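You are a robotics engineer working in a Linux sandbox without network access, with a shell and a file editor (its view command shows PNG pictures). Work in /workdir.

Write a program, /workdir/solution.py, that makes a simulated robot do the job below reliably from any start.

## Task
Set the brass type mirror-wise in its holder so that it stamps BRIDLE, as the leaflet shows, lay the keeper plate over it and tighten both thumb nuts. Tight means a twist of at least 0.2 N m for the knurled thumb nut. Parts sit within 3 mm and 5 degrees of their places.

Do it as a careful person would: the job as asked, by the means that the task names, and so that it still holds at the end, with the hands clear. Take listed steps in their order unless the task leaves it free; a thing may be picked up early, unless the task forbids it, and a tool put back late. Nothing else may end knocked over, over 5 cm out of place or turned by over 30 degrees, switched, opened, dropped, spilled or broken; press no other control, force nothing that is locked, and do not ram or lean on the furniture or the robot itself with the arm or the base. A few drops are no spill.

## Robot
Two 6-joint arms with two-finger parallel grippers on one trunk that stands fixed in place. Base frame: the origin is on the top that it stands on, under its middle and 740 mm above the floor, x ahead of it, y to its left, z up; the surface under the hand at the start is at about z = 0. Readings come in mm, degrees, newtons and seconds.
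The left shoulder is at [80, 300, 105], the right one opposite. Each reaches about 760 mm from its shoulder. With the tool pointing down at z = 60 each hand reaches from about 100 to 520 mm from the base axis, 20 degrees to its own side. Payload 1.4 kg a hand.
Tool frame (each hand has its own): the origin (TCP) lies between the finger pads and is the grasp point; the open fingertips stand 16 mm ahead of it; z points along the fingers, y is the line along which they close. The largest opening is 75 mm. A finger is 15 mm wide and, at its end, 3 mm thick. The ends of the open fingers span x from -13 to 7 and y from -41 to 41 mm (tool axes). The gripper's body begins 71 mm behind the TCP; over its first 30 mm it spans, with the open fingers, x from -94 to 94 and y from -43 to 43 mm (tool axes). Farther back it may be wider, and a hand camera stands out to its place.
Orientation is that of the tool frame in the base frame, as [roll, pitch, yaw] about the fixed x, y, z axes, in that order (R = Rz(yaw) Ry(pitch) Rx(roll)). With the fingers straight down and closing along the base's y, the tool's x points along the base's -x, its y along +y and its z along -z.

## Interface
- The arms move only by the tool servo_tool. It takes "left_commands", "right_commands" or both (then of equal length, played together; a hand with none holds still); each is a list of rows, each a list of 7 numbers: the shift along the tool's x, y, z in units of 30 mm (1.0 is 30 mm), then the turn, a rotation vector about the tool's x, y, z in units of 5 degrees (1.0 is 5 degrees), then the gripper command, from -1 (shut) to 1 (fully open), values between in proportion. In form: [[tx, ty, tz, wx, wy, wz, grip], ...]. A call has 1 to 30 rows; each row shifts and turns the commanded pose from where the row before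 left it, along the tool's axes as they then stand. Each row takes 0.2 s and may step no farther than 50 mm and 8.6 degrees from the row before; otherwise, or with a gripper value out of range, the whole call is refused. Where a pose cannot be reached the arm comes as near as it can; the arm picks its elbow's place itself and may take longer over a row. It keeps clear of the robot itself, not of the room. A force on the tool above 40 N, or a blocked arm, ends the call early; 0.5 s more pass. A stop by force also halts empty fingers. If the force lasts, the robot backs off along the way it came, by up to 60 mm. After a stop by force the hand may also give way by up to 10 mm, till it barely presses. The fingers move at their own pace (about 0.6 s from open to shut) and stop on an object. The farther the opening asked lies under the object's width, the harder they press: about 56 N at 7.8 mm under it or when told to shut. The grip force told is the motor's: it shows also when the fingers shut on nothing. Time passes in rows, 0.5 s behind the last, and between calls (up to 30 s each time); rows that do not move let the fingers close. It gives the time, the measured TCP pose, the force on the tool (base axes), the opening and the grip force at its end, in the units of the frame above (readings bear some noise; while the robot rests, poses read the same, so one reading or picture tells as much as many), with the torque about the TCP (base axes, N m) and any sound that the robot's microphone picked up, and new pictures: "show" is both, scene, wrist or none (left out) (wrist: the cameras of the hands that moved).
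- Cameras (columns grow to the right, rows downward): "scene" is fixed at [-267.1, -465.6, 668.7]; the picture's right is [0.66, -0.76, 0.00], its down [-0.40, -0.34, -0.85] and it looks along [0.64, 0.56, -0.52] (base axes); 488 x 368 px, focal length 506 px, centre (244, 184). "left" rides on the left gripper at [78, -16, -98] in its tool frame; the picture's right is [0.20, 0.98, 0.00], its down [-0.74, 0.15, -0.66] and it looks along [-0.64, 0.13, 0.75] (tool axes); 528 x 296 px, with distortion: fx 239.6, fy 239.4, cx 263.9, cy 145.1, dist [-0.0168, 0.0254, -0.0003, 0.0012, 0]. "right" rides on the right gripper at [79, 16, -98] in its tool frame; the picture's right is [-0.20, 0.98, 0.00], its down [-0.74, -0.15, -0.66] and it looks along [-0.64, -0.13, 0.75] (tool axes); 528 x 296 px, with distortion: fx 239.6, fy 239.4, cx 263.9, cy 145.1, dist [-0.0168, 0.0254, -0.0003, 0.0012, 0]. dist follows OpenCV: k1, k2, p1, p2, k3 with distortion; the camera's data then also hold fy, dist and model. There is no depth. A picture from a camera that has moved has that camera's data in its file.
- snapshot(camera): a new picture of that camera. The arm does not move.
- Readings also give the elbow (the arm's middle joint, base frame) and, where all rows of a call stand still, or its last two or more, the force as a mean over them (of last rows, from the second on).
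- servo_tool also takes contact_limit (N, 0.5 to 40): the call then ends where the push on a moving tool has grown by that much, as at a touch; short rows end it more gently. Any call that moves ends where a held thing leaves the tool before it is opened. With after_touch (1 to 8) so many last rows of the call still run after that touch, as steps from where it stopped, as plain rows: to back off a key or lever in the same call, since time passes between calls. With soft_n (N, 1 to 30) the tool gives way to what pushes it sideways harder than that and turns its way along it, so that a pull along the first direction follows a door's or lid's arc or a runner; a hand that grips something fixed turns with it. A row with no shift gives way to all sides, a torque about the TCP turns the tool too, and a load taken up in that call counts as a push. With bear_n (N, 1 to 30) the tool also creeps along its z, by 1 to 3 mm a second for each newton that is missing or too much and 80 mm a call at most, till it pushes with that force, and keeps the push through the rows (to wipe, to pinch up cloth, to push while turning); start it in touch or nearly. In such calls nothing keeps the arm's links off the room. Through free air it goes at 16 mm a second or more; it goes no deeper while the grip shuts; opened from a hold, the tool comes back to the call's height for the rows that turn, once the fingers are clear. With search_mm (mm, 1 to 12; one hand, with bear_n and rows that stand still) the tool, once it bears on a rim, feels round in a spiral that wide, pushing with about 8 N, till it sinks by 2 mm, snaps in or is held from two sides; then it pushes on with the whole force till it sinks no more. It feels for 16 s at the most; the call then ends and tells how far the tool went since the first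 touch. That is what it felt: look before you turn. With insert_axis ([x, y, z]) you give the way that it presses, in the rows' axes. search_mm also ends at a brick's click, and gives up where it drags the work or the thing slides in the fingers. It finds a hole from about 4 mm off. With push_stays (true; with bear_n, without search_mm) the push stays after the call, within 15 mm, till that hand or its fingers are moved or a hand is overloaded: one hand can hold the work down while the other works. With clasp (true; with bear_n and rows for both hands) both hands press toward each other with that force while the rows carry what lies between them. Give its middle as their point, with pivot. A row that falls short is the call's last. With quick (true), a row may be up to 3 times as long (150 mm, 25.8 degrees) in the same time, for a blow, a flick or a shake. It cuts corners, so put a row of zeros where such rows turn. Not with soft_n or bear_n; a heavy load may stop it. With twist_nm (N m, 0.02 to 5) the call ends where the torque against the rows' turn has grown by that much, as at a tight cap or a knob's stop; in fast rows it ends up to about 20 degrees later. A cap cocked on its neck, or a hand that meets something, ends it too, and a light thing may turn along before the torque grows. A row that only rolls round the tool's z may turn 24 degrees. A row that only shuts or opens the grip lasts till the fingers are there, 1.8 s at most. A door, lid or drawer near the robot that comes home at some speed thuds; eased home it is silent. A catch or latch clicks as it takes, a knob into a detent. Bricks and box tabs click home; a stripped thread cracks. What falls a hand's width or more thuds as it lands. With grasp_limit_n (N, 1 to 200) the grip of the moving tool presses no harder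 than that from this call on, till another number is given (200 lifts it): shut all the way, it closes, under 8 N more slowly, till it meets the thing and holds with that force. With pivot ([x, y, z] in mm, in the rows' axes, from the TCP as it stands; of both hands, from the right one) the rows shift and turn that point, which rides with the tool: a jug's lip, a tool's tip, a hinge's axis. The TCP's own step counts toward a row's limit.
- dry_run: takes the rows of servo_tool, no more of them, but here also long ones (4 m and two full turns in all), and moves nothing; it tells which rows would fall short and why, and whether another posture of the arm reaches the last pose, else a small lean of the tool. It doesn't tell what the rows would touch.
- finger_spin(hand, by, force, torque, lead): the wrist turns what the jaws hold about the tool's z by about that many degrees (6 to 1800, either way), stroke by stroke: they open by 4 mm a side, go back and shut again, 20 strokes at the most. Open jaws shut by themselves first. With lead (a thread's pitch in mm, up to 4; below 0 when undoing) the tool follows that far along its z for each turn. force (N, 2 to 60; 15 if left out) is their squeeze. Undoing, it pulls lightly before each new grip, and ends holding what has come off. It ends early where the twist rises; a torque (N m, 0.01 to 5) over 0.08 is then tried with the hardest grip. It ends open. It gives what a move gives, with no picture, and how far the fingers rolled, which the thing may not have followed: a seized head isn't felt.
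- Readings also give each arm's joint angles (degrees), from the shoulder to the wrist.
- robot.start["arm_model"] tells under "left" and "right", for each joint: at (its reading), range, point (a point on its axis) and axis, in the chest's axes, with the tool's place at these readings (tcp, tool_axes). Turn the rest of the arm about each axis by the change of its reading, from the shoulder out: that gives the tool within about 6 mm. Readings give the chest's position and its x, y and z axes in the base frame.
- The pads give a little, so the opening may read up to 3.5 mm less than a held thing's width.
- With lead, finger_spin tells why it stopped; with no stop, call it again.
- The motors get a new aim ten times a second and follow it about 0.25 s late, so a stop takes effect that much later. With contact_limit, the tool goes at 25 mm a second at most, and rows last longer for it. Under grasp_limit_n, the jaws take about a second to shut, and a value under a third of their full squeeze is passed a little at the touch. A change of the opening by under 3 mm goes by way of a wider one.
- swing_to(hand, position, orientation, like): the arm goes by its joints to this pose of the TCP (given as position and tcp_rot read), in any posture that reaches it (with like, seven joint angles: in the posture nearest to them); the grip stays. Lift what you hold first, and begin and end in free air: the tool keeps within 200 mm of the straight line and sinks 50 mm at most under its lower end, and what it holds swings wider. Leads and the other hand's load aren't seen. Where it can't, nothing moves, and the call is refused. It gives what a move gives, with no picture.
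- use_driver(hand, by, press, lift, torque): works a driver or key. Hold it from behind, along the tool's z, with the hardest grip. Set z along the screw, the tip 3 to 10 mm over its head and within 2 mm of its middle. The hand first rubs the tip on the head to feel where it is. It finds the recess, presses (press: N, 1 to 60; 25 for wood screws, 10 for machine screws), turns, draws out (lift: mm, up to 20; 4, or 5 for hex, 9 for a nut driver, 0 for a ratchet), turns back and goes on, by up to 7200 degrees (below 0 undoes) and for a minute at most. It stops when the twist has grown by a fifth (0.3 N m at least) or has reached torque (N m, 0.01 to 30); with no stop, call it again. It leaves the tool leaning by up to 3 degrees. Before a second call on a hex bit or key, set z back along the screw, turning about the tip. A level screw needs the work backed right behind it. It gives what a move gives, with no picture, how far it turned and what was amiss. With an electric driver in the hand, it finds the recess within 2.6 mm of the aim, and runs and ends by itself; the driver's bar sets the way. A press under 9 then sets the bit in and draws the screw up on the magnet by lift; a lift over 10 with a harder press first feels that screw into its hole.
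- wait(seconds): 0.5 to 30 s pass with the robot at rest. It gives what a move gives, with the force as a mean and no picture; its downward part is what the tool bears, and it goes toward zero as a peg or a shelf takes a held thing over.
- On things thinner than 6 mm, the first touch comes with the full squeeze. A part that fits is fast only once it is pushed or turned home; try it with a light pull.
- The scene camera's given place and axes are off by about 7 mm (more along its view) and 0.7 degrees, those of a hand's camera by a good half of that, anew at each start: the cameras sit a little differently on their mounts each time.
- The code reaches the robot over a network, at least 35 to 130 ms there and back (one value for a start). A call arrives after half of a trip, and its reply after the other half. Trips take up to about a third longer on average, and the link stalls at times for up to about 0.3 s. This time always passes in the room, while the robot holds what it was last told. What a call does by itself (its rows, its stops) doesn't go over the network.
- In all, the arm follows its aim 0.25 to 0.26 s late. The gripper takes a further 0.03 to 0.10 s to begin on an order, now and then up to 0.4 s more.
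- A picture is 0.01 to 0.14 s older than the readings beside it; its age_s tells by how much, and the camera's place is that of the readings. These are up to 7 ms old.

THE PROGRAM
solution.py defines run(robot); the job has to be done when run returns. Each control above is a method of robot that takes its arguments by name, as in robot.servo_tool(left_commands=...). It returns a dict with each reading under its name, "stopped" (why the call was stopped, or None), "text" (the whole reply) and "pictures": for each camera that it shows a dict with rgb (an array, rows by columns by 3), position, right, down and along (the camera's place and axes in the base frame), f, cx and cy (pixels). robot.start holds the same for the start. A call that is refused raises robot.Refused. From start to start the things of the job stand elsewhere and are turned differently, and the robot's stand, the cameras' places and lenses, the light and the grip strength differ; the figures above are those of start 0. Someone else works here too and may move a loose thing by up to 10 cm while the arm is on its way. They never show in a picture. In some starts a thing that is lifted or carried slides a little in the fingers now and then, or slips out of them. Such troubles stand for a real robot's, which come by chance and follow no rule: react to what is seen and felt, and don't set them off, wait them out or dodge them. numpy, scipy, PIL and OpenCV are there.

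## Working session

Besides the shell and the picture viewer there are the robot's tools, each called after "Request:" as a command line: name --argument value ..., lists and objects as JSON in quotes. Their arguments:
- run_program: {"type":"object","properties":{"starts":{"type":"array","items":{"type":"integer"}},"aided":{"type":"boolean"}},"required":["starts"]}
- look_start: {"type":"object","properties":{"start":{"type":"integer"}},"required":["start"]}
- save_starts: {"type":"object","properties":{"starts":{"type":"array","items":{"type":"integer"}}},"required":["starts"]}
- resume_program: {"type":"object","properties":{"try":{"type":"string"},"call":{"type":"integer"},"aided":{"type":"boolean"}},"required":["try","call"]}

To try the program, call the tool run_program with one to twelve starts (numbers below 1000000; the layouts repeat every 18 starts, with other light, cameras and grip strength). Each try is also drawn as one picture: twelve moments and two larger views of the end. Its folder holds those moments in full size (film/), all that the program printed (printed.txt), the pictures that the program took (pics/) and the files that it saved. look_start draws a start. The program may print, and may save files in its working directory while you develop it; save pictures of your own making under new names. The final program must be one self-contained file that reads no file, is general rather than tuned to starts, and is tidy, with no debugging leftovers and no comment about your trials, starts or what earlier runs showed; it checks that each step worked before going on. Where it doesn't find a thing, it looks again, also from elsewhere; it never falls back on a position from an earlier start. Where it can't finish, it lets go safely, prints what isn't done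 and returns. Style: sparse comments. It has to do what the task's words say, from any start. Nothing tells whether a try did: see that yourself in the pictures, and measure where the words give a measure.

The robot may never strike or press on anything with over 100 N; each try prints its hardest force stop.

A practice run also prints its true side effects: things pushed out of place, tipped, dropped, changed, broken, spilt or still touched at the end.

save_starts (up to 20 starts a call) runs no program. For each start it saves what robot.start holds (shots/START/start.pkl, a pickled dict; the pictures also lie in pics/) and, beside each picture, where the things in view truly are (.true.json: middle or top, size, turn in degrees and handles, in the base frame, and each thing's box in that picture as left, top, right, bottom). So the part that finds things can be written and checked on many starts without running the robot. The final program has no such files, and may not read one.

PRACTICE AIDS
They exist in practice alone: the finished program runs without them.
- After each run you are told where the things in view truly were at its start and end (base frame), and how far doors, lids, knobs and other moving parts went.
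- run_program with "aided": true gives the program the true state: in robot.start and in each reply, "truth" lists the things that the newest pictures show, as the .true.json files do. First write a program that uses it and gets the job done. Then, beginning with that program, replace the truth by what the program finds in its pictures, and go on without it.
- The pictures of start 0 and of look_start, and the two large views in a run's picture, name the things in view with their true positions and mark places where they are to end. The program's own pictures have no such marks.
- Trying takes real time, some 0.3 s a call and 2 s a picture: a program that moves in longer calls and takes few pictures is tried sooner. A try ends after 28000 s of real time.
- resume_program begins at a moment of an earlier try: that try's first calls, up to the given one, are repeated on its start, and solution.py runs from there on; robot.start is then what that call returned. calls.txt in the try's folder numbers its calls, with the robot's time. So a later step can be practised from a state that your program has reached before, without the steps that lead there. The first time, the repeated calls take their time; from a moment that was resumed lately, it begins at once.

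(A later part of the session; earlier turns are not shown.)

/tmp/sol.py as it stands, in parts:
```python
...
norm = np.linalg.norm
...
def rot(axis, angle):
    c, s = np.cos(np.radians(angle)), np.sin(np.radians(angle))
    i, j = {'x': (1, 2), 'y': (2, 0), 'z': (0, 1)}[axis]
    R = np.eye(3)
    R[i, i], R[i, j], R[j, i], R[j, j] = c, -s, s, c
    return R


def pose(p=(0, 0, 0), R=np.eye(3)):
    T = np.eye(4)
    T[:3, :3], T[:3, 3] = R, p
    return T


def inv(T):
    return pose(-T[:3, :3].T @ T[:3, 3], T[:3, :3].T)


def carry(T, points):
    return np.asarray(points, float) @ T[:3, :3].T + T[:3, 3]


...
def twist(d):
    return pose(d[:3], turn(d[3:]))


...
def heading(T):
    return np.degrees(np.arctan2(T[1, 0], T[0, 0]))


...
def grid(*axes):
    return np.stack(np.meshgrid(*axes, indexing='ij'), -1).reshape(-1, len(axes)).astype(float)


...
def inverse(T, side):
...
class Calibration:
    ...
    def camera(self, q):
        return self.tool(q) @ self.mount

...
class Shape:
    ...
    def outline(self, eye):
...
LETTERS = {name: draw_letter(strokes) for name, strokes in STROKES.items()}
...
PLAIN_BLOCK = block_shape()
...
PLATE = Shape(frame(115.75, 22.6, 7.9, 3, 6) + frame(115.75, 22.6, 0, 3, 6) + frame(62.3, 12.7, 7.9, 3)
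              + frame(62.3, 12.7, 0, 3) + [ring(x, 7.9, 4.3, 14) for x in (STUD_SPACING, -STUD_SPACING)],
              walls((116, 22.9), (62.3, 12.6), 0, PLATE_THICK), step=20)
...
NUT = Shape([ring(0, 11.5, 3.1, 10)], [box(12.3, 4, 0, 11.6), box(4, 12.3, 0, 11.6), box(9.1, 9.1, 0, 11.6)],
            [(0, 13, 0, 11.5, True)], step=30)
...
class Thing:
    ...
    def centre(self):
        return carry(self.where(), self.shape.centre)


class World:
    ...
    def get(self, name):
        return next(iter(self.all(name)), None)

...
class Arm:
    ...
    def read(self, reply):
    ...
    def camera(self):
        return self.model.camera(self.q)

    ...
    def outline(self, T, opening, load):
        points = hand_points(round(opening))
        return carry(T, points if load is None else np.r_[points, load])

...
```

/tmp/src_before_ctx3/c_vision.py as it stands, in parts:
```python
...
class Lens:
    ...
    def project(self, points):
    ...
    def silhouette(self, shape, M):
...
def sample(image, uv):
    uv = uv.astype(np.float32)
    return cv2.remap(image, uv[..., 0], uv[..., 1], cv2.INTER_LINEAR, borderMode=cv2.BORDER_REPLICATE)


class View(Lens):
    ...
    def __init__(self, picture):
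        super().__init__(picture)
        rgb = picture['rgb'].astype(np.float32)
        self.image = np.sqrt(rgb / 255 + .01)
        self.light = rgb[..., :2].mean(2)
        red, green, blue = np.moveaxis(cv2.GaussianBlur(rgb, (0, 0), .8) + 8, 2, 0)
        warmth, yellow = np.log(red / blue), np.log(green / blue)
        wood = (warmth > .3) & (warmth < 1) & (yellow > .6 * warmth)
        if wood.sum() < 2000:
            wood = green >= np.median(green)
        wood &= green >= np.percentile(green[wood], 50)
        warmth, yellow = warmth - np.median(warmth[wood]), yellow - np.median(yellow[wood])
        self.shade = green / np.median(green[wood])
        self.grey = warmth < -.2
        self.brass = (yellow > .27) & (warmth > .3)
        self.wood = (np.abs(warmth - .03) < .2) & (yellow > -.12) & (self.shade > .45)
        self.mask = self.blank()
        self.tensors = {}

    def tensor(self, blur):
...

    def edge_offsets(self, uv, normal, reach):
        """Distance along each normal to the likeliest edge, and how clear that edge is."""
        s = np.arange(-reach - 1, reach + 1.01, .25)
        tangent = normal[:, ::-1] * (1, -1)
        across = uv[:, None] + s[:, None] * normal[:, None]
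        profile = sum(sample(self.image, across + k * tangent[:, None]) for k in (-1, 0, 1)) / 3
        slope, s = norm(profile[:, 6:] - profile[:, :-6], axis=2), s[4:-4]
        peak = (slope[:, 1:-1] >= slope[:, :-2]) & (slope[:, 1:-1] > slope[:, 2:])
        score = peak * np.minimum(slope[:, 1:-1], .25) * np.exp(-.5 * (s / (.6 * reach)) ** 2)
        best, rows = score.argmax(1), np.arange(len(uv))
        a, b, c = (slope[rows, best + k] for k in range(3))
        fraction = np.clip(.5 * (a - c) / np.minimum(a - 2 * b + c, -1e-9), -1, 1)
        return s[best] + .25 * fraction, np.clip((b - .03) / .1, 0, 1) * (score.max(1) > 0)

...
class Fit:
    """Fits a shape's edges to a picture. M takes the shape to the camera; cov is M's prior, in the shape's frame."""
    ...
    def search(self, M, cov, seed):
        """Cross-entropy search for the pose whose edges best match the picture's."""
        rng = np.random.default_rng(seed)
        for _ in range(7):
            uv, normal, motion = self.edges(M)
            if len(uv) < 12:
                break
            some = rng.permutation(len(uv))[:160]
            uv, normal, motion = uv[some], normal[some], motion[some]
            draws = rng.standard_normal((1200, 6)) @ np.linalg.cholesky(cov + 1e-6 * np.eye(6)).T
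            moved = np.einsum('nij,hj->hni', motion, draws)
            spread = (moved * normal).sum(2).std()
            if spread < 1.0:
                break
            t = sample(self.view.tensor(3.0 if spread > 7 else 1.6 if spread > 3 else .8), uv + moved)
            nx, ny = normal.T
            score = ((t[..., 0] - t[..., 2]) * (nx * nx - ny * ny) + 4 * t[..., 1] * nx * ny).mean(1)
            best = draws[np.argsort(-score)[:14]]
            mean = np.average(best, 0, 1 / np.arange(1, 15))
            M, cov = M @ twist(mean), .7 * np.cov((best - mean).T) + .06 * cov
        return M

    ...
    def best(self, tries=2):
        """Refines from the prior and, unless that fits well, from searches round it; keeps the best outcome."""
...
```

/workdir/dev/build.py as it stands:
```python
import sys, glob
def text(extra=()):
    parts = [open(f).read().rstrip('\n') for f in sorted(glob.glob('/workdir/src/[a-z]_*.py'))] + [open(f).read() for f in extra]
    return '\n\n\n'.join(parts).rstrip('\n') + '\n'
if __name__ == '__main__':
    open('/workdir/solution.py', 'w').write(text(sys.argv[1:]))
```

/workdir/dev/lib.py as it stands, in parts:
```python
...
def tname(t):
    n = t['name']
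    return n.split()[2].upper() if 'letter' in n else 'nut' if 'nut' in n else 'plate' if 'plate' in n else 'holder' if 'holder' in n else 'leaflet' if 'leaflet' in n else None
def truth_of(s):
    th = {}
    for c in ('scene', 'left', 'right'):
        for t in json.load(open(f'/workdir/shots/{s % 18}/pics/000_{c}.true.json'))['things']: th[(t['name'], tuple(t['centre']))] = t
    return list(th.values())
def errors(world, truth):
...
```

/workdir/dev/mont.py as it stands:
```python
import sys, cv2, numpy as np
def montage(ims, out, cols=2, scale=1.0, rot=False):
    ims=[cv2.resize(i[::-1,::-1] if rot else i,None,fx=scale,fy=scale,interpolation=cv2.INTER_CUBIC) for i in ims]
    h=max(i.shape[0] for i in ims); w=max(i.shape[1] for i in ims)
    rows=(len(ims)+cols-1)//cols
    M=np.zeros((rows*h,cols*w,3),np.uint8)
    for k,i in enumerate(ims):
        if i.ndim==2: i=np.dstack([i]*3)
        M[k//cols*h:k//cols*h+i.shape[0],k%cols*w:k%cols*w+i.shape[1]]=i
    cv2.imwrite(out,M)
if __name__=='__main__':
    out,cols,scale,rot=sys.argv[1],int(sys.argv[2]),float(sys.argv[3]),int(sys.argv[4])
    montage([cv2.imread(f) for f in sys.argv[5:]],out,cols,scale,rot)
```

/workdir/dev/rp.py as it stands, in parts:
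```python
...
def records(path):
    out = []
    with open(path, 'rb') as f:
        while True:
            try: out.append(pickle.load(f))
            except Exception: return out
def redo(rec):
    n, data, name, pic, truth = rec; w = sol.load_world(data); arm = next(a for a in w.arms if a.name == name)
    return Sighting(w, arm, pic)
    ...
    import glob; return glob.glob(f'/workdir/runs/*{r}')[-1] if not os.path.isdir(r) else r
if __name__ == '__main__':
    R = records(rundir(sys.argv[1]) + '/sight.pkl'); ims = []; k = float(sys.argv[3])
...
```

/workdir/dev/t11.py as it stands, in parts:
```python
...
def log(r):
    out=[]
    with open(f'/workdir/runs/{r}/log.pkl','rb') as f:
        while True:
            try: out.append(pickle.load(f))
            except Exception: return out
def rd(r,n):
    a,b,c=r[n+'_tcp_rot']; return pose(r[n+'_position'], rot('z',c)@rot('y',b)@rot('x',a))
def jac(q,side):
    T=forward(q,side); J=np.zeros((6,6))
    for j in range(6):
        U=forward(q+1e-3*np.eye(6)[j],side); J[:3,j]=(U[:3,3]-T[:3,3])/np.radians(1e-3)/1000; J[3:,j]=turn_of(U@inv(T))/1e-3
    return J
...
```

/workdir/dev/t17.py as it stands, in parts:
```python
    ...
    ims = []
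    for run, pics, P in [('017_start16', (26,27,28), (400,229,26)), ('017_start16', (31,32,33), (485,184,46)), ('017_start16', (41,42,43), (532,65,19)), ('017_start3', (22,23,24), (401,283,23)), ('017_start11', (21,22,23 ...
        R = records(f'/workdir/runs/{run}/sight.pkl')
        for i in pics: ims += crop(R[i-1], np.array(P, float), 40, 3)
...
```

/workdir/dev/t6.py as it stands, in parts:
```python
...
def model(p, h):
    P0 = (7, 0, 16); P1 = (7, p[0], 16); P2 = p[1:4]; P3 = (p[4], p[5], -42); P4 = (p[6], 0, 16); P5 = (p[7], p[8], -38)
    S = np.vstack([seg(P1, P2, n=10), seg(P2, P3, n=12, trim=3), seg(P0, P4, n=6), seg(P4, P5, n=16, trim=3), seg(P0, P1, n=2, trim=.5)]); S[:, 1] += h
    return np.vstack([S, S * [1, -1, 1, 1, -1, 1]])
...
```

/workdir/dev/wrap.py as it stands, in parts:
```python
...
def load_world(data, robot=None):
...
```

```bash
cd /workdir; cp -r src /tmp/src_017; python3 - <<'EOF'
import re
def sub(path, old, new, count=1):
    s = open(path).read(); assert s.count(old) >= 1, (path, old); open(path, 'w').write(s.replace(old, new, count))
# vision: glints count as brass; edge agreement as a method
sub('src/c_vision.py', "self.brass = (yellow > .27) & (warmth > .3)", "self.brass = (yellow > .27) & (warmth > .3) | (self.shade > 1.4) & (yellow > -.05)")
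sub('src/c_vision.py', """    def edge_offsets(self, uv, normal, reach):""", """    def agreement(self, uv, normal, blur):
        \"\"\"How well the picture's edges run with each set of samples.\"\"\"
        t, (nx, ny) = sample(self.tensor(blur), uv), normal.T
        return ((t[..., 0] - t[..., 2]) * (nx * nx - ny * ny) + 4 * t[..., 1] * nx * ny).mean(1)

    def edge_offsets(self, uv, normal, reach):""")
sub('src/c_vision.py', """            t = sample(self.view.tensor(3.0 if spread > 7 else 1.6 if spread > 3 else .8), uv + moved)
            nx, ny = normal.T
            score = ((t[..., 0] - t[..., 2]) * (nx * nx - ny * ny) + 4 * t[..., 1] * nx * ny).mean(1)
""", """            score = self.view.agreement(uv + moved, normal, 3.0 if spread > 7 else 1.6 if spread > 3 else .8)
""")
EOF
cd dev; cat > st.py <<'EOF'
from rp import *
import copy
class Stereo(Fit):
    def __init__(self, sightings, shape, things):
        self.eyes = [(inv(s.camera), Fit(s.view, shape, np.eye(4), np.eye(6), [(t.shape, inv(s.camera) @ t.pose) for t in things])) for s in sightings]
        self.view, self.shape, self.things = copy.copy(sightings[0].view), shape, things
        self.view.image, self.view.tensors = np.vstack([s.view.image for s in sightings]), {}
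    def edges(self, M):
        parts = [fit.edges(back @ M) for back, fit in self.eyes]
        uv, normal, motion = map(np.concatenate, zip(*parts))
        uv[len(parts[0][0]):, 1] += self.view.size[1]
        return uv, normal, motion
    def scan(self, centres, R):
        middle, score = centres.mean(0), 0
        for back, fit in self.eyes:
            M = back @ pose(middle - R @ self.shape.centre, R)
            rows = self.shape.outline(inv(M)[:3, 3])
            rows = rows[::1 + len(rows) // 70]
            points = carry(M, rows[:, :3])
            tangent = fit.view.project(points + rows[:, 3:] @ M[:3, :3].T) - fit.view.project(points)
            normal = tangent[:, ::-1] * (-1, 1) / (norm(tangent, axis=1)[:, None] + 1e-9)
            score = score + fit.view.agreement(fit.view.project(points + ((centres - middle) @ back[:3, :3].T)[:, None]), normal, 1.6)
        return score.max(), pose(centres[score.argmax()] - R @ self.shape.centre, R)
    def locate(self, centres, turns, doubt, keep=16):
        found = []
        t = time.time(); cand = sorted((self.scan(centres, R) for R in turns), key=lambda o: -o[0])[:keep]; t1 = time.time()
        for s, where in cand:
            Fit.__init__(self, self.view, self.shape, where, np.diag(np.square(doubt)))
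            self.best(1)
            found.append((self.support, self.count, s, self.M))
        print(f'   scan {t1 - t:.1f}s fit {time.time() - t1:.1f}s', len(centres), len(turns))
        return sorted(found, key=lambda o: -o[0])
def turns_for(step, spins):
    out = []
    for tilt in np.arange(0, 181, step):
        n = max(1, round(360 * np.sin(np.radians(tilt)) / step))
        for way in np.arange(n) * 360 / n:
            out += [rot('z', way) @ rot('y', tilt) @ rot('z', spin) for spin in spins]
    return out
def colour(sightings, centres, f, size):
    return np.min([sample(cv2.blur(f(s.view).astype(np.float32), (size, size)), s.view.project(carry(inv(s.camera), centres))[None].reshape(-1, 1, 2))[:, 0] for s in sightings], 0)
def case(run, pics, kind, P, jitter=(8, -10)):
    R = records(f'/workdir/runs/{run}/sight.pkl'); S = []
    for i in pics:
        s = redo(R[i - 1]); s.camera = s.arm.camera; S.append(s)
    w = S[-1].world; P = np.array(P, float)
    things = [t for t in w.things if not t.misses and t.name not in ('leaflet', 'block') and norm(t.centre() - P) < 170 and (norm(t.centre()[:2] - P[:2]) > 18 or not t.small) and not (kind == t.name == 'plate')]
    spot = P[:2] + jitter
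    if kind == 'block':
        c = grid(np.arange(-36, 37, 3), np.arange(-36, 37, 3), np.arange(9, 72, 3)) + (*spot, 0)
        def f(v):
            s = next(s for s in S if s.view is v); m = v.brass.copy()
            for t in things:
                if t.name in LETTERS: m &= v.silhouette(t.shape, inv(s.camera) @ t.pose) == 0
            return cv2.GaussianBlur(m.astype(np.float32), (0, 0), 10)
        c = c[np.argsort(-colour(S, c, f, 1))[:300]]
        out = Stereo(S, PLAIN_BLOCK, things).locate(c, turns_for(22.5, np.arange(0, 180, 22.5)), (2, 2, 2, 9, 9, 9))
    elif kind == 'nut':
        c = grid(np.arange(-60, 61, 3), np.arange(-60, 61, 3), np.arange(6, 62, 4)) + (*spot, 0)
        c = c[colour(S, c, lambda v: v.grey & (v.shade < .8), 15) > .7]
        out = Stereo(S, NUT, things).locate(c, [R for R in turns_for(22.5, (0,)) if R[2, 2] > -.1], (2, 2, 2, 9, 9, .1), 8)
    else:
        c = grid(np.arange(-48, 49, 4), np.arange(-48, 49, 4), np.arange(12, 62, 6)) + (*spot, 0)
        out = Stereo(S, PLATE, things).locate(c, [rot('z', y) for y in range(-130, -40, 3)], (5, 3, 4, 6, 3, 2), 8)
    print(run, pics, 'baseline', norm(S[0].camera[:3, 3] - S[1].camera[:3, 3]).round())
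    shape = dict(block=PLAIN_BLOCK, nut=NUT, plate=PLATE)[kind]
    for sup, n, s, M in out[:4]: print(f'     {sup:.2f} {n} {s:.2f}', carry(M, shape.centre) - P, f'tilt {np.degrees(np.arccos(M[2, 2])):.0f} head {heading(M):.0f}')
if __name__ == '__main__':
    for run, pics, kind, P in [('017_start16', (27,28), 'block', (400,229,26)), ('017_start16', (31,32), 'block', (485,184,46)), ('017_start16', (37,38), 'block', (452,24,46)), ('017_start16', (41,42), 'block', (532,65,19)), ('017_start3', (23,24), 'block', (401,283,23)), ('017_start12', (23,24), 'block', (387,239,46)), ('017_start11', (21,22), 'nut', (352,199,43)), ('017_start11', (17,18), 'nut', (349,49,43))]:
        case(run, pics, kind, P)
EOF
python3 st.py
```

```text
   scan 1.2s fit 1.2s 300 656
017_start16 (27, 28) baseline 181.0
     0.84 229 0.43 [ 2.79  4.47 -0.52] tilt 179 head 107
     0.84 229 0.71 [ 2.78  4.47 -0.5 ] tilt 179 head 107
     0.84 230 0.49 [ 2.8   4.46 -0.56] tilt 179 head -73
     0.56 227 0.41 [5.92 5.34 3.49] tilt 80 head 106
   scan 1.2s fit 1.1s 300 656
017_start16 (31, 32) baseline 131.0
     0.80 226 0.80 [ 4.76  4.68 -0.97] tilt 1 head 106
     0.79 226 0.49 [ 4.64  4.61 -1.09] tilt 1 head 106
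     0.79 226 0.51 [ 4.66  4.61 -0.96] tilt 1 head 106
     0.79 226 0.48 [ 4.66  4.66 -1.08] tilt 1 head 106
   scan 1.2s fit 1.0s 300 656
017_start16 (37, 38) baseline 167.0
     0.85 232 0.80 [ 4.82  3.7  -0.2 ] tilt 0 head 74
     0.84 232 0.50 [ 4.81  3.67 -0.21] tilt 0 head 74
     0.84 232 0.55 [ 4.82  3.7  -0.24] tilt 0 head 74
     0.52 228 0.56 [-0.03  5.17 -2.44] tilt 179 head 74
   scan 1.2s fit 0.9s 300 656
017_start16 (41, 42) baseline 112.0
     0.84 218 0.60 [ 4.59  3.94 -1.36] tilt 89 head 49
     0.84 218 0.42 [ 4.55  3.92 -1.24] tilt 89 head 46
     0.83 219 0.46 [ 4.59  3.94 -1.29] tilt 89 head -138
     0.58 236 0.43 [3.27 2.75 2.32] tilt 101 head -84
   scan 1.2s fit 1.0s 300 656
017_start3 (23, 24) baseline 106.0
     0.72 218 0.62 [ 4.75  2.33 -0.72] tilt 104 head -110
     0.69 220 0.76 [ 5.    1.92 -5.54] tilt 99 head -111
     0.63 209 0.58 [ 6.48 -0.17 -8.5 ] tilt 169 head 66
     0.63 210 0.66 [ 6.43 -0.13 -8.44] tilt 169 head 66
   scan 1.2s fit 1.0s 300 656
017_start12 (23, 24) baseline 131.0
     0.41 177 0.47 [  6.24   5.3  -11.15] tilt 77 head 35
     0.41 176 0.45 [  6.18   5.37 -11.31] tilt 77 head 35
     0.41 183 0.45 [ 10.24   3.81 -12.92] tilt 69 head 73
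     0.40 150 0.46 [  4.88   7.22 -23.08] tilt 159 head 82
   scan 0.7s fit 0.4s 2327 49
017_start11 (21, 22) baseline 118.0
     0.77 122 0.82 [ 3.2   5.38 -0.34] tilt 11 head -60
     0.74 127 0.78 [3.45 5.64 0.35] tilt 10 head -121
     0.74 120 0.89 [3.09 5.47 0.02] tilt 12 head -0
     0.71 124 0.86 [ 3.25  5.65 -0.37] tilt 4 head -0
   scan 0.3s fit 0.4s 777 49
017_start11 (17, 18) baseline 174.0
     0.77 109 0.85 [ 3.72  5.9  -0.32] tilt 4 head -60
     0.76 105 0.83 [ 3.7   5.89 -0.3 ] tilt 3 head -0
     0.75 118 0.82 [3.48 5.87 0.05] tilt 6 head 60
     0.75 119 0.98 [ 3.49  5.91 -0.06] tilt 4 head 0
```

```bash
cd /workdir/dev; python3 rp.py 017_start12 3 1.2 22-24
```

```text
22 holder 3.3,4.6,-0.8,-1 | leaflet@486,139,-91 | plate 3.6,6.3,-0.5,-1 | nut 5.5,6.2,-0.2,0 | T 5.7,5.6,-0.1,-0 hints b387,241
23 holder 3.3,4.6,-0.8,-1 | leaflet@486,139,-91 | nut 5.5,6.2,-0.2,0 | T 5.7,5.7,-0.1,-0 hints b399,246
24 holder 3.3,4.6,-0.8,-1 | leaflet@486,139,-91 | plate 3.5,6.2,-0.5,-1 | D 4.4,7.3,-0.1,-1 | P 5.8,7.5,-0.1,-0 | T 5.8,5.7,-0.1,-1 hints b399,250
```

View /tmp/m.png

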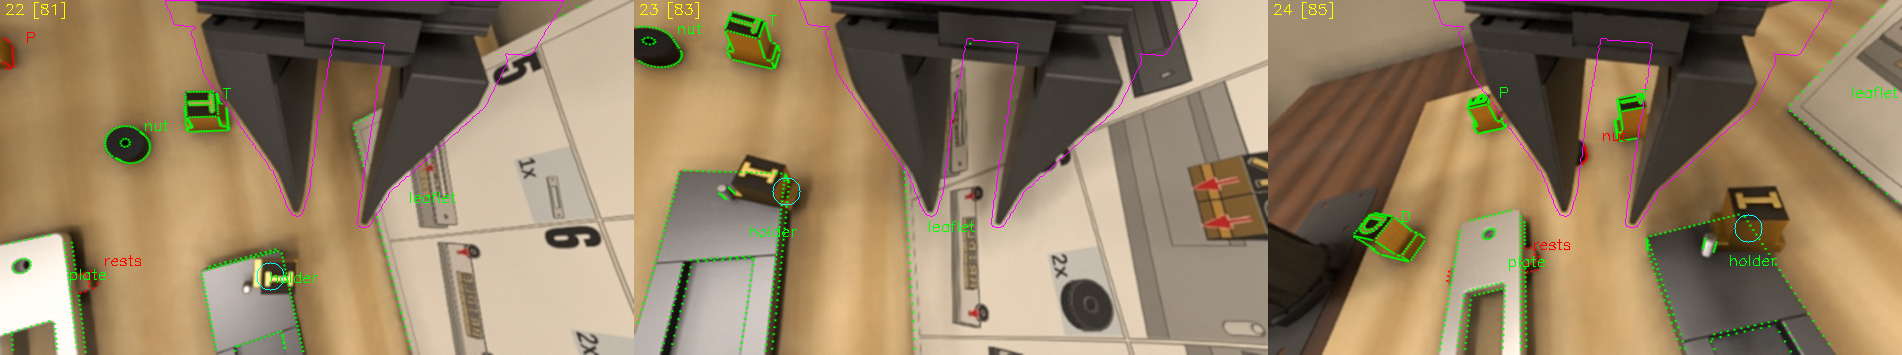

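```bash
cd /workdir/dev; grep -A14 "plate slipped" ../runs/017_start5/printed.txt | cut -c1-200; sed -i 's/\[:300\]\]/[:1500]]/' st.py; cat > st2.py <<'EOF'
from st import *
case('017_start12', (23,24), 'block', (387,239,46))
case('017_start12', (22,23), 'block', (387,239,46))
case('017_start3', (23,24), 'block', (401,283,23))
EOF
python3 st2.py
```

```text
Setback: the plate slipped out of the hand.
  [311] pic 73 l 0.5s holder -5.8,2.3,-0.7,-0 | leaflet@576,87,-90 | E -5.8,2.6,-0.0,-0 | R -5.6,2.1,-0.5,0 | D -6.0,2.8,-0.2,1 | B -5.9,2.0,-0.4,0 | I -5.6,2.2,-0.4,0 | L -5.3,2.7,-0.1,0 hints t333,1
  [313] pic 74 l 0.4s holder -5.8,2.2,-0.7,-0 | rests@329,138,-90 | B -5.9,2.0,-0.5,0
  [315] pic 75 l 0.5s holder -5.8,2.4,-0.7,-0 | leaflet@576,87,-90 | nut -5.8,3.2,-0.4,0 | rests@329,138,-90 | E -5.8,2.7,-0.1,-0 | L -3.7,2.0,-0.1,-0
  [317] pic 76 l 0.4s holder -5.8,2.3,-0.8,-0 | rests@329,138,-90
  [319] pic 77 l 0.7s holder -5.8,2.4,-0.8,-0 | leaflet@576,87,-90 | rests@329,138,-90 | E -5.8,2.9,-0.1,-0 | R -5.6,2.2,-0.5,0 | D -6.0,2.9,-0.1,1 | B -5.9,2.1,-0.5,0 | I -5.6,2.3,-0.5,0 | L -5.4,2.2
[319] choose_grasp 
Setback: no hand can take the plate.
  [321] pic 78 l 0.5s holder -5.7,2.5,-0.8,-0 | leaflet@576,87,-90 | E -5.7,2.9,-0.2,-0 | R -5.5,2.3,-0.6,0 | D -6.0,2.9,-0.2,1 | B -5.8,2.2,-0.5,0 | I -5.5,2.4,-0.5,0 | L -5.6,2.4,-0.1,0 | nut!
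[321] choose_grasp 
Setback: no hand can take the plate.
  [323] pic 79 l 0.3s holder -5.7,2.5,-0.7,-0 | leaflet@576,87,-90 | E -5.7,2.9,-0.2,-0 | R -5.5,2.3,-0.5,0 | D -6.0,2.9,-0.2,1 | B -5.8,2.2,-0.5,0 | I -5.5,2.4,-0.5,0 | L -5.7,2.5,-0.1,1 | nut!
[323] choose_grasp 
Setback: no hand can take the plate.
  [325] pic 80 l 0.5s holder -5.7,2.5,-0.7,-0 | leaflet@576,87,-90 | E -5.7,2.9,-0.2,-0 | R -5.5,2.3,-0.5,0 | D -5.9,2.9,-0.2,1 | B -5.7,2.3,-0.5,0 | I -5.5,2.4,-0.5,0 | L -5.6,2.5,-0.1,0
   scan 5.5s fit 1.2s 1500 656
017_start12 (23, 24) baseline 131.0
     0.72 199 0.75 [ 4.18  4.51 -0.79] tilt 0 head 73
     0.42 168 0.46 [ 2.71  4.21 -6.93] tilt 163 head 161
     0.41 183 0.45 [ 10.24   3.81 -12.92] tilt 69 head 73
     0.41 191 0.48 [  4.7    5.09 -10.14] tilt 83 head 46
   scan 5.5s fit 1.1s 1500 656
017_start12 (22, 23) baseline 123.0
     0.75 176 0.64 [ 4.25  4.45 -1.13] tilt 1 head 73
     0.50 185 0.59 [  5.32   5.13 -12.98] tilt 20 head -108
     0.47 191 0.50 [7.62 2.38 3.16] tilt 93 head -106
     0.45 178 0.51 [ 4.14  5.02 -4.39] tilt 1 head 163
   scan 5.7s fit 1.0s 1500 656
017_start3 (23, 24) baseline 106.0
     0.72 218 0.62 [ 4.75  2.33 -0.72] tilt 104 head -110
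     0.69 220 0.76 [ 5.    1.92 -5.54] tilt 99 head -111
     0.63 210 0.66 [ 6.43 -0.13 -8.44] tilt 169 head 66
     0.57 231 0.62 [ 8.42  0.63 -3.01] tilt 71 head 70
```

```bash
cd /workdir/dev; python3 rp.py 017_start5 3 1.1 72-77 >/dev/null
```

```text
(no output)
```

View /tmp/m.png

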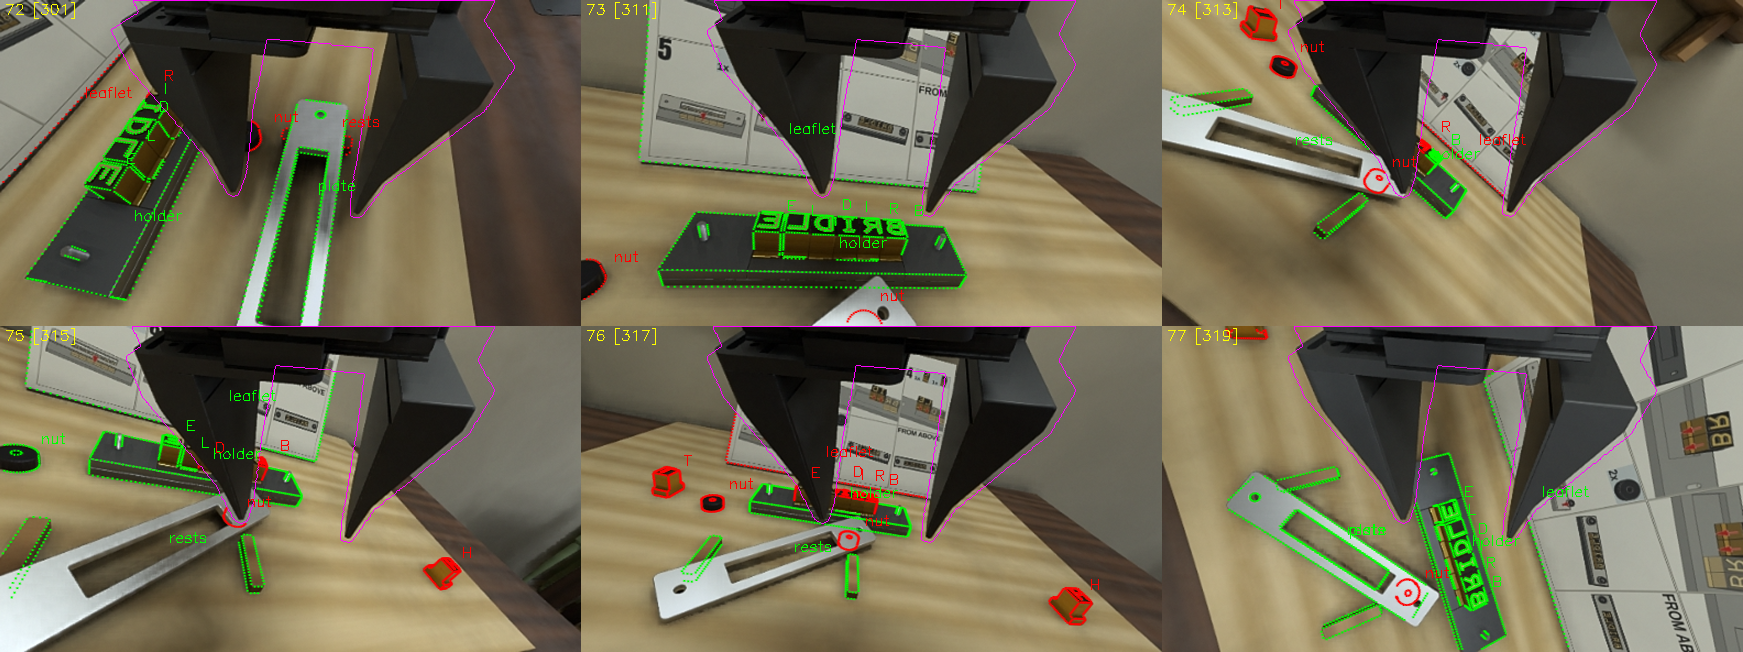

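```bash
cd /workdir/dev; cat > st2.py <<'EOF'
from st import *
from t11 import log, rd
L = log('017_start5')
for i in range(304, 311): print(i, rd(L[i][2], 'left')[:3, 3], round(heading(rd(L[i][2], 'left'))), L[i][2]['left_gripper_width'], len(L[i][1].get('left_commands', [])), L[i][2]['stopped'])
for p in ((74, 75), (75, 76), (76, 77), (74, 76)): case('017_start5', p, 'plate', (344, 129, 24), (-10, 5))
EOF
python3 st2.py
```

```text
304 [327.8 129.3  37.4] 93 63.7 1 None
305 [328.7 129.9  36.8] 93 45.8 4 None
306 [328.7 129.1  75.4] 92 45.8 3 None
307 [329.9 129.7  83. ] 93 45.8 1 None
308 [333.4 111.  112.3] 150 0.2 28 stopped in row 11 (left hand): the held thing left the tool; the commanded pose is now the measured one
309 [333.3 111.8 110.9] 150 54.3 3 None
310 [412.8  70.8 144.1] 168 54.3 5 None
   scan 1.5s fit 1.1s 5625 30
017_start5 (74, 75) baseline 140.0
     0.85 680 0.81 [-6.33  3.53 -0.8 ] tilt 13 head -54
     0.84 680 0.75 [-6.2   3.56 -0.95] tilt 13 head -54
     0.84 680 0.83 [-6.2   3.56 -0.95] tilt 13 head -54
     0.84 680 0.71 [-6.26  3.56 -0.89] tilt 13 head -54
   scan 1.5s fit 1.1s 5625 30
017_start5 (75, 76) baseline 99.0
     0.85 757 0.63 [-5.92  3.64 -1.39] tilt 13 head -54
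     0.85 757 0.83 [-5.85  3.66 -1.46] tilt 13 head -54
     0.84 757 0.71 [-5.91  3.64 -1.39] tilt 13 head -54
     0.84 757 0.84 [-5.98  3.62 -1.3 ] tilt 13 head -54
   scan 1.4s fit 1.2s 5625 30
017_start5 (76, 77) baseline 294.0
     0.80 835 0.70 [-5.69  3.48 -1.46] tilt 14 head -54
     0.80 835 0.85 [-5.69  3.48 -1.47] tilt 14 head -54
     0.80 835 0.74 [-5.69  3.48 -1.46] tilt 14 head -54
     0.80 835 1.04 [-5.68  3.48 -1.47] tilt 14 head -54
   scan 1.5s fit 1.1s 5625 30
017_start5 (74, 76) baseline 105.0
     0.89 751 0.98 [-6.04  3.73 -1.24] tilt 13 head -54
     0.89 751 0.86 [-6.32  3.59 -0.94] tilt 13 head -54
     0.89 751 0.78 [-6.2   3.67 -1.08] tilt 13 head -54
     0.89 751 0.96 [-6.01  3.76 -1.28] tilt 13 head -54
```

```bash
cd /workdir/dev; sed -n 410,436p ../runs/017_start2/printed.txt | cut -c1-210; grep -n "plate" ../runs/017_start9/printed.txt | cut -c1-200 | head -8; python3 - <<'EOF'
from lib import *
for s in range(18):
    print(s, [(tname(t), t['centre'], t['tilt']) for t in truth_of(s) if t.get('tilt') and tname(t) != 'leaflet'], end='; ')
EOF
```

```text
==== [459] fasten (-100.0,) t=1254
  [462] pic 91 l 0.2s leaflet@581,90,-90 | T -2.7,4.3,0.0,0 | nut -2.3,4.9,-0.2,0
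[462] choose_grasp 
[462] pick nut left at [544.68 309.92] grasp [ -0.  -0. -90.] cost 0
  [464] pic 92 l 0.3s leaflet@581,90,-90 | rests@333,138,-89 | T -2.6,4.3,0.0,0 | nut -2.2,5.0,-0.2,0
    [465] move [-9.88  1.03 -1.18  0.28  2.79  0.04] -> [-9.82  0.92  0.58  0.08  2.4   0.27] F [ 3.6 -0.6  0.4] 
    [466] move [-9.82  0.92  0.58  0.08  2.4   0.27] -> [-9.81  1.03  0.11  0.18  2.5   0.16] F [-2.1 -0.4 -1.3] 
   [467] extra: {'left hand out of reach, approached as far as the arm can': 'row 1 (row 1: joint 4 at its end (1 is at the shoulder); short by 5.0 mm and 2.0 degrees)'}
    [467] move [-9.81  1.03  0.11  0.18  2.5   0.16] -> [-6.37  0.26  3.59  0.14  1.41  0.17] F [ 0.7  0.2 -1.5] 
   [468] extra: {'left hand out of reach, approached as far as the arm can': 'row 1 (row 1: joint 4 at its end (1 is at the shoulder); short by 3.0 mm and 1.0 degrees)'}
    [468] move [-6.37  0.26  3.59  0.14  1.41  0.17] -> [ 2.19  1.33  4.15 -0.13  0.05  0.09] F [-3.7  0.4 -2.4] 
    [469] move [ 2.19  1.33  4.15 -0.13  0.05  0.09] -> [-2.08 -0.74 -1.71  0.14  1.41 -0.14] F [ 2.5 -0.8  0.7] 
    [470] move [ -2.08  -0.74 -48.75   0.14   1.41  -0.14] -> [33.16 -3.   -8.37 -0.63 -7.14 -0.17] F [ 0.9 -0.9  2.4] {'contact_limit': 22}
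    [471] move [ 33.16  -3.   -13.37  -0.63  -7.14  -0.17] -> [10.3  -2.26 -9.68 -0.62 -1.75 -0.27] F [-4.1 -0.2  3.2] 
    [472] move [10.3  -2.26 -9.68 -0.62 -1.75 -0.27] -> [-0.93 -1.86 -7.93 -0.23  0.69 -0.5 ] F [-7.   1.   6.4] 
    [473] move [-0.93 -1.86 -7.93 -0.23  0.69 -0.5 ] -> [-1.44 -0.52 -7.12 -0.23  0.69 -0.3 ] F [-6.5  0.9  7.9] 
    [474] move [-1.44 -0.52 -7.12 -0.23  0.69 -0.3 ] -> [-1.63 -0.14 -6.64 -0.11  0.88 -0.11] F [-4.1  0.4 11.7] 
    [475] move [-1.63 -0.14 -6.64 -0.11  0.88 -0.11] -> [-1.26  0.13 -6.08 -0.31  0.79  0.01] F [-6.2 -0.9 11.5] 
Setback: the nut was not caught.
    [478] move [ 0.    0.   46.08  0.    0.    0.  ] -> [-6.14  3.27 40.7   1.31 -1.09  0.69] F [-2.2 -0.3 -0.7] 
    [479] move [ 0.    0.   19.39  0.    0.    0.  ] -> [-1.67 -0.81 -2.37  0.07  0.77  0.09] F [1.4 0.4 0. ] 
    [480] move [ 0.    0.   18.77  0.    0.    0.  ] -> [-29.76   1.95   0.73   0.54   6.83   0.09] F [-4.9 -0.3 -3.1] 
  [484] pic 93 l 0.3s holder -1.0,4.2,-0.6,0 | leaflet@581,90,-90 | plate -0.7,3.8,-0.2,1 | rests@333,137,-89 | B -0.4,3.7,-0.5,1 | L -0.9,4.0,-0.4,1 | nut -0.2,3.6,-1.0,0 | E -1.0,4.5,-0.2,1 | I -0.7,3.9,-0.5,
[484] choose_grasp 
[484] pick nut left at [544.78 310.01] grasp [ -0.  -0. -90.] cost 0
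  [486] pic 94 l 0.3s leaflet@581,90,-90 | rests@333,138,-89 | T -2.8,4.3,0.0,0 | nut -3.5,5.8,-0.3,0
[486] choose_grasp 
6:  [7] pic 4 r 0.7s holder 3.6,3.4,-0.4,-0 | leaflet@539,140,-90 | plate 2.7,4.2,-0.5,-0 | I 1.8,4.5,-0.1,-1 | T 4.3,4.6,-0.1,-1 hints b340,401
8:  [12] pic 6 l 0.5s plate 2.8,4.1,-0.5,-0 | T 4.1,4.3,-0.1,0 | R 3.8,4.1,-0.1,0 | nut 4.1,4.2,-0.2,0 hints b418,-244 b358,-176 b357,560
11:  [18] pic 9 l 0.3s leaflet@538,137,-90 | nut 1.9,1.3,-0.2,0 | plate 2.5,3.2,-0.5,-0 | I 1.3,3.4,-0.2,-1 hints b358,-176 b358,558
18:  [23] pic 11 r 0.8s holder 3.1,1.8,-0.4,-0 | leaflet@538,136,-90 | nut! | plate! | rests@288,188,-91 | I 1.1,3.3,-0.2,-1 | L 0.3,-0.3,-0.1,-0 | B 0.5,0.6,-0.1,-1 hints b358,558 n442,-54
24:  [31] pic 12 r 0.6s holder 2.9,1.6,-0.5,-0 | leaflet@537,136,-90 | nut 1.3,0.7,-0.4,0 | plate! | B* 3.6,1.7,-0.4,-1 hints b358,558 n442,-54
28:  [35] pic 13 r 0.4s holder 2.9,1.7,-0.5,-0 | leaflet@536,136,-90 | nut 1.4,0.8,-0.5,0 | plate! | B* 2.2,1.6,-0.0,-1 hints b358,558 n442,-54
33:  [42] pic 14 r 0.5s holder 3.1,0.5,-0.6,-0 | leaflet@536,135,-90 | nut 1.2,0.0,-0.5,0 | plate! | B 2.6,0.1,-0.2,-2 hints b358,558 n442,-54
39:  [44] pic 15 r 0.5s holder 3.1,0.5,-0.6,-1 | leaflet@536,135,-90 | nut 1.2,-0.1,-0.5,0 | plate! | B 2.7,0.3,-0.2,-2 hints b358,558
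0 []; 1 []; 2 []; 3 []; 4 []; 5 []; 6 []; 7 []; 8 []; 9 [('E', [355.0, 562.0, 10.0], 90)]; 10 []; 11 []; 12 []; 13 []; 14 []; 15 []; 16 []; 17 []; 
```

```bash
cd /workdir/dev; cat > t20.py <<'EOF'
from lib import *
from t11 import log, rd, jac
import re, glob
E = []
for f in glob.glob('/workdir/runs/017_*/printed.txt'):
    for l in open(f):
        m = re.match(r'\s+\[(\d+)\] move \[(.*?)\] -> \[(.*?)\].*contact_limit', l)
        if m:
            a, b = (np.array(x.split(), float) for x in m.groups()[1:])
            if a[2] < -15: E.append((norm(b[:2]), norm(b[3:]), b[2], f[14:25], m.group(1)))
E.sort(reverse=True); print(len(E), np.percentile([e[0] for e in E], [50, 75, 90, 95, 99])); print([(round(e[0]), e[3], e[4]) for e in E[:12]])
def series(run, n='left'):
    L = log(run); side = 1 if n == 'left' else -1; aim = rd(L[0][2], n); out = []
    for i, (name, kw, r) in enumerate(L[1:], 1):
        rows = kw.get(n + '_commands')
        if not rows: continue
        for row in rows: aim = aim @ twist(np.array(row[:6]) * (30, 30, 30, 5, 5, 5))
        T = rd(r, n)
        if r['stopped']: aim = T
        q, qc = inverse(T, side), inverse(aim, side)
        if qc is not None and q is not None: out.append((i, q, qc, jac(q, side).T @ np.r_[r[n + '_contact_force'], r[n + '_moment']], any('out of reach' in k for k in r), bool(r['stopped'])))
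    return out
if __name__ == '__main__':
    for i, q, qc, tau, far, st in series('017_start2'):
        if 459 <= i <= 482: print(i, q.round(1), (qc - q).round(1), tau.round(2), far, st)
EOF
python3 t20.py
```

```text
200 [1.37 2.13 2.96 3.4  8.13]
[(33, '017_start2/', '470'), (11, '017_start12', '140'), (8, '017_start12', '174'), (7, '017_start12', '208'), (7, '017_start12', '123'), (6, '017_start12', '157'), (5, '017_start12', '106'), (5, '017_start12', '191'), (4, '017_start2/', '146'), (4, '017_start1/', '82'), (3, '017_start5/', '36'), (3, '017_start5/', '169')]
461 [-12.8   8.4  91.3  50.3  60.5  -0.6] [-0.4 -0.8  1.7 -1.6 -0.9  0.1] [0.05 0.27 0.4  0.18 0.03 0.01] False False
462 [-12.8   8.4  91.3  50.3  60.5  -0.6] [-0.4 -0.8  1.7 -1.6 -0.9  0.1] [-0.33  0.    0.06  0.03  0.12 -0.02] False False
463 [  4.6  50.1  42.2  80.3  89.4 -87.8] [-0.1 -1.5  3.1  0.2 -0.2  0. ] [ 0.05  0.02  0.13  0.13 -0.02  0.04] False False
464 [  4.6  50.   42.5  80.   89.4 -87.8] [-0.1 -1.3  2.7  0.4 -0.2  0. ] [ 0.16  0.09  0.16  0.12 -0.07  0.03] False False
465 [  4.7  50.4  42.   80.4  89.5 -88. ] [-0.1 -1.1  2.2  3.2 -0.3  0.2] [ 0.3  -0.4  -0.93 -1.01 -0.06 -0.15] False False
466 [  4.6  50.3  42.1  80.3  89.5 -87.9] [-0.2 -0.7  1.5  6.1 -0.3  0.3] [ 0.18  0.44  0.53  0.31 -0.15  0.12] False False
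467 [  4.6  50.5  42.6  80.8  89.4 -88. ] [-0.1 -0.6  0.4  8.5 -0.3  0.5] [-0.13  0.45  0.03 -0.38 -0.01  0.  ] True False
468 [  4.8  49.3  44.9  81.   89.6 -87.6] [-0.4  1.  -3.5 10.8 -0.5  0.4] [-0.15  0.97  1.13  0.69 -0.11  0.12] True False
469 [  4.5  49.1  43.9  80.9  89.4 -87.7] [-0.3  3.1 -6.8 13.5 -0.4  0.3] [ 0.37 -0.57 -0.87 -0.82 -0.05 -0.09] False False
470 [  4.6  47.8  56.1  78.7  89.6 -87.6] [-0.2  0.2 -0.1  2.5 -0.6  0.3] [ 0.41 -1.16 -0.86 -0.26 -0.08 -0.03] False False
471 [  4.6  47.9  56.4  72.8  90.  -87.5] [-0.2  1.   0.5 -0.8 -1.   0.1] [ 0.05 -1.25  0.09  0.89  0.04  0.19] False False
472 [  4.5  48.2  56.1  70.3  89.8 -87.4] [-0.   1.6  1.2 -1.4 -1.3 -0.2] [-0.54 -2.64 -0.14  1.45  0.34  0.3 ] False False
473 [  4.7  48.4  56.   70.2  89.8 -87.4] [-0.   2.   1.9 -1.9 -1.6 -0.5] [-0.52 -3.4  -0.69  1.28  0.42  0.3 ] False False
474 [  4.7  48.1  56.5  69.7  89.7 -87.6] [-0.   2.7  2.1 -1.9 -1.8 -0.7] [-0.21 -5.41 -2.39  0.55  0.49  0.13] False False
475 [  4.8  48.1  56.7  69.7  89.9 -87.6] [-0.1  3.4  2.2 -1.9 -2.2 -0.8] [ 0.45 -5.2  -1.86  1.01  0.26  0.19] False False
476 [  4.7  48.3  56.4  66.2  90.2 -88.5] [-0.   3.3  2.4  1.6 -2.5  0.1] [-0.11 -5.15 -2.81 -0.06  0.44 -0.02] False False
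477 [  4.8  48.3  56.5  70.2  90.5 -87.9] [-0.1  3.3  2.4 -2.3 -2.7 -0.5] [-0.11 -5.86 -2.69  0.5   0.55  0.12] False False
478 [  4.6  51.7  48.8  75.4  89.1 -88.8] [-0.3  0.5 -1.6  3.4 -1.3  0.1] [ 0.14  0.41  0.62  0.48 -0.04  0.1 ] False False
479 [  4.5  51.9  43.4  79.7  89.1 -89. ] [-0.2  1.7 -3.2  4.7 -1.3  0.2] [-0.23 -0.06 -0.28 -0.33  0.13 -0.03] False False
480 [  4.5  54.1  35.6  78.4  89.1 -89.1] [-0.2  2.9 -6.1 13.3 -1.3  0.3] [ 0.11  1.36  1.45  0.99 -0.15  0.27] False False
482 [20.4 43.  39.2 80.6 55.  40.8] [-0.1  3.4 -7.2 12.9 -0.9  0.3] [-0.49 -0.13 -0.65 -0.83  0.1  -0.07] False False
```

```bash
cd /workdir/dev; cat > t21.py <<'EOF'
from t20 import series
from rp import *
from t11 import log
for s in (0, 1, 2, 3, 4, 5, 7, 9, 11, 12, 13, 16):
    run = f'017_start{s}'; w = sol.load_world(records(f'/workdir/runs/{run}/sight.pkl')[-1][1]); L = log(run)
    for arm in w.arms:
        S = series(run, arm.name)
        top = sorted(S, key=lambda r: -r[2][3])[:4]
        print(s, arm.name[0], 'off', arm.model.errors[:6].round(1), 'max read', max(r[1][3] for r in S).round(1), [(r[1][3].round().item(), r[2][3].round().item(), L[r[0]][2][arm.name + '_joint angles'][4]) for r in top])
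print([(j['at'], j['range']) for j in L[0][2]['arm_model']['left']['joints']] if 'joints' in L[0][2]['arm_model']['left'] else L[0][2]['arm_model']['left'])
EOF
python3 t21.py | tail -26 | cut -c1-420
```

```text
[(33, '017_start2/', '470'), (11, '017_start12', '140'), (8, '017_start12', '174'), (7, '017_start12', '208'), (7, '017_start12', '123'), (6, '017_start12', '157'), (5, '017_start12', '106'), (5, '017_start12', '191'), (4, '017_start2/', '146'), (4, '017_start1/', '82'), (3, '017_start5/', '36'), (3, '017_start5/', '169')]
0 l off [-0.3  0.5  0.4  2.4  0.1 -1.9] max read 82.8 [(83.0, 83.0, 82.7), (83.0, 83.0, 82.7), (79.0, 79.0, 79.0), (78.0, 79.0, 78.4)]
0 r off [ 0.   0.3 -0.  -1.4 -1.  -0.1] max read 82.2 [(82.0, 82.0, 82.1), (79.0, 79.0, 78.8), (79.0, 79.0, 78.9), (78.0, 78.0, 78.1)]
1 l off [ 0.5  0.7  0.4 -2.  -0.4  4.9] max read 85.5 [(85.0, 87.0, 85.4), (85.0, 87.0, 85.3), (85.0, 86.0, 85.4), (83.0, 85.0, 83.5)]
1 r off [-0.6  0.9  0.7  0.  -0.4 -1.7] max read 81.7 [(82.0, 82.0, 81.7), (81.0, 82.0, 81.3), (78.0, 79.0, 78.5), (78.0, 79.0, 78.5)]
2 l off [-0.2  0.4 -0.1  4.9  0.2  2.2] max read 82.2 [(81.0, 94.0, 80.9), (81.0, 94.0, 80.6), (81.0, 92.0, 81.0), (78.0, 92.0, 78.4)]
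2 r off [ 0.2  0.3 -0.3  1.9 -0.6  2.3] max read 81.6 [(82.0, 82.0, 81.6), (81.0, 81.0, 81.3), (81.0, 81.0, 81.3), (80.0, 80.0, 80.1)]
3 l off [-0.4  0.3  0.6 -2.1 -0.7 -1.1] max read 82.6 [(83.0, 82.0, 82.6), (83.0, 82.0, 82.7), (82.0, 82.0, 81.5), (82.0, 82.0, 81.5)]
3 r off [ 0.2  0.  -0.1  3.9  0.1  3.1] max read 80.8 [(81.0, 81.0, 80.8), (78.0, 78.0, 78.1), (78.0, 78.0, 77.8), (77.0, 77.0, 76.8)]
4 l off [-0.3  0.3  0.5  3.2 -0.4 -4.5] max read 80.2 [(79.0, 80.0, 78.5), (79.0, 80.0, 78.5), (79.0, 79.0, 78.6), (79.0, 79.0, 78.5)]
4 r off [-0.7 -0.  -0.  -0.7 -1.8  0.3] max read 82.1 [(82.0, 82.0, 82.0), (80.0, 81.0, 80.0), (78.0, 79.0, 77.9), (79.0, 79.0, 78.5)]
5 l off [ 0.6  0.5  0.2  2.1  1.4 -2.3] max read 83.9 [(84.0, 84.0, 84.0), (82.0, 83.0, 82.4), (82.0, 82.0, 81.8), (82.0, 82.0, 81.9)]
5 r off [-0.4  0.2 -0.1 -3.8 -0.2 -1.1] max read 83.7 [(84.0, 84.0, 83.7), (82.0, 83.0, 82.3), (83.0, 83.0, 82.6), (81.0, 82.0, 80.8)]
7 l off [-1.6  0.6  0.4  1.1 -2.8 -0.9] max read 83.3 [(83.0, 84.0, 83.5), (82.0, 81.0, 81.6), (82.0, 81.0, 81.7), (80.0, 80.0, 79.8)]
7 r off [ 0.8  0.3  0.3 -1.4  0.3 -0.4] max read 83.2 [(83.0, 84.0, 83.2), (83.0, 83.0, 83.1), (83.0, 83.0, 82.9), (83.0, 83.0, 82.8)]
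9 l off [ 0.4  0.6  0.5  0.5  0.3 -0.8] max read 82.2 [(82.0, 83.0, 82.2), (82.0, 83.0, 82.2), (79.0, 79.0, 79.1), (78.0, 78.0, 77.9)]
9 r off [-0.8  0.8  0.5  0.7 -0.6  0.4] max read 81.6 [(82.0, 82.0, 81.6), (81.0, 81.0, 81.2), (81.0, 81.0, 81.2), (78.0, 78.0, 77.8)]
11 l off [-0.6  0.5 -0.   0.6 -0.5  5.4] max read 79.2 [(79.0, 79.0, 79.1), (78.0, 78.0, 78.1), (78.0, 78.0, 78.1), (79.0, 78.0, 78.5)]
11 r off [ 0.2  0.4 -0.1  0.5  3.  -0.2] max read 81.8 [(82.0, 82.0, 81.7), (78.0, 78.0, 77.9), (75.0, 75.0, 74.7), (75.0, 75.0, 74.7)]
12 l off [ 0.8  0.8 -0.1  1.5  1.9 -1.8] max read 83.9 [(73.0, 277.0, 73.4), (73.0, 275.0, 73.4), (84.0, 85.0, 83.8), (81.0, 82.0, 81.1)]
12 r off [ 0.4  0.3 -0.1  1.2  3.5  3.5] max read 81.5 [(82.0, 82.0, 81.5), (78.0, 78.0, 77.9), (77.0, 78.0, 77.5), (75.0, 75.0, 74.6)]
13 l off [ 0.8  0.8 -0.4  4.2  1.4 -2. ] max read 82.4 [(82.0, 83.0, 82.5), (82.0, 83.0, 82.5), (82.0, 83.0, 82.5), (82.0, 83.0, 82.0)]
13 r off [-0.5  0.3  0.4  1.6 -0.4  0.4] max read 85.2 [(85.0, 88.0, 84.3), (85.0, 86.0, 84.4), (85.0, 86.0, 85.1), (85.0, 85.0, 84.7)]
16 l off [ 0.1  0.3  0.5 -0.6  1.5 -0.5] max read 84.7 [(64.0, 89.0, 63.8), (81.0, 85.0, 81.1), (85.0, 85.0, 84.7), (84.0, 84.0, 83.5)]
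16 r off [-0.1  0.8  0.2  1.9  0.7 -0.8] max read 83.8 [(84.0, 84.0, 83.7), (84.0, 84.0, 83.7), (81.0, 81.0, 81.3), (79.0, 79.0, 79.2)]
{'at': [0.42, 25.49, 0.0, 76.7, 78.85, 89.84, 0.44], 'range': [[-148.0, 173.0], [-88.0, 118.0], [0.0, 0.0], [2.0, 175.0], [-88.0, 88.0], [2.0, 178.0], [-118.0, 118.0]], 'point': [[60.0, 300.0, -40.9], [80.0, 299.8, 0.0], [80.0, 299.8, 0.0], [193.6, 299.0, 238.3], [445.7, 297.1, 245.3], [483.9, 296.9, 170.5], [443.8, 297.1, 136.0]], 'axis': [[0.0, 0.0, -1.0], [0.0074, 1.0, 0.0], [0.0, 0.0, 0.0], [0.0074, 1.0, 0.0], [0
```

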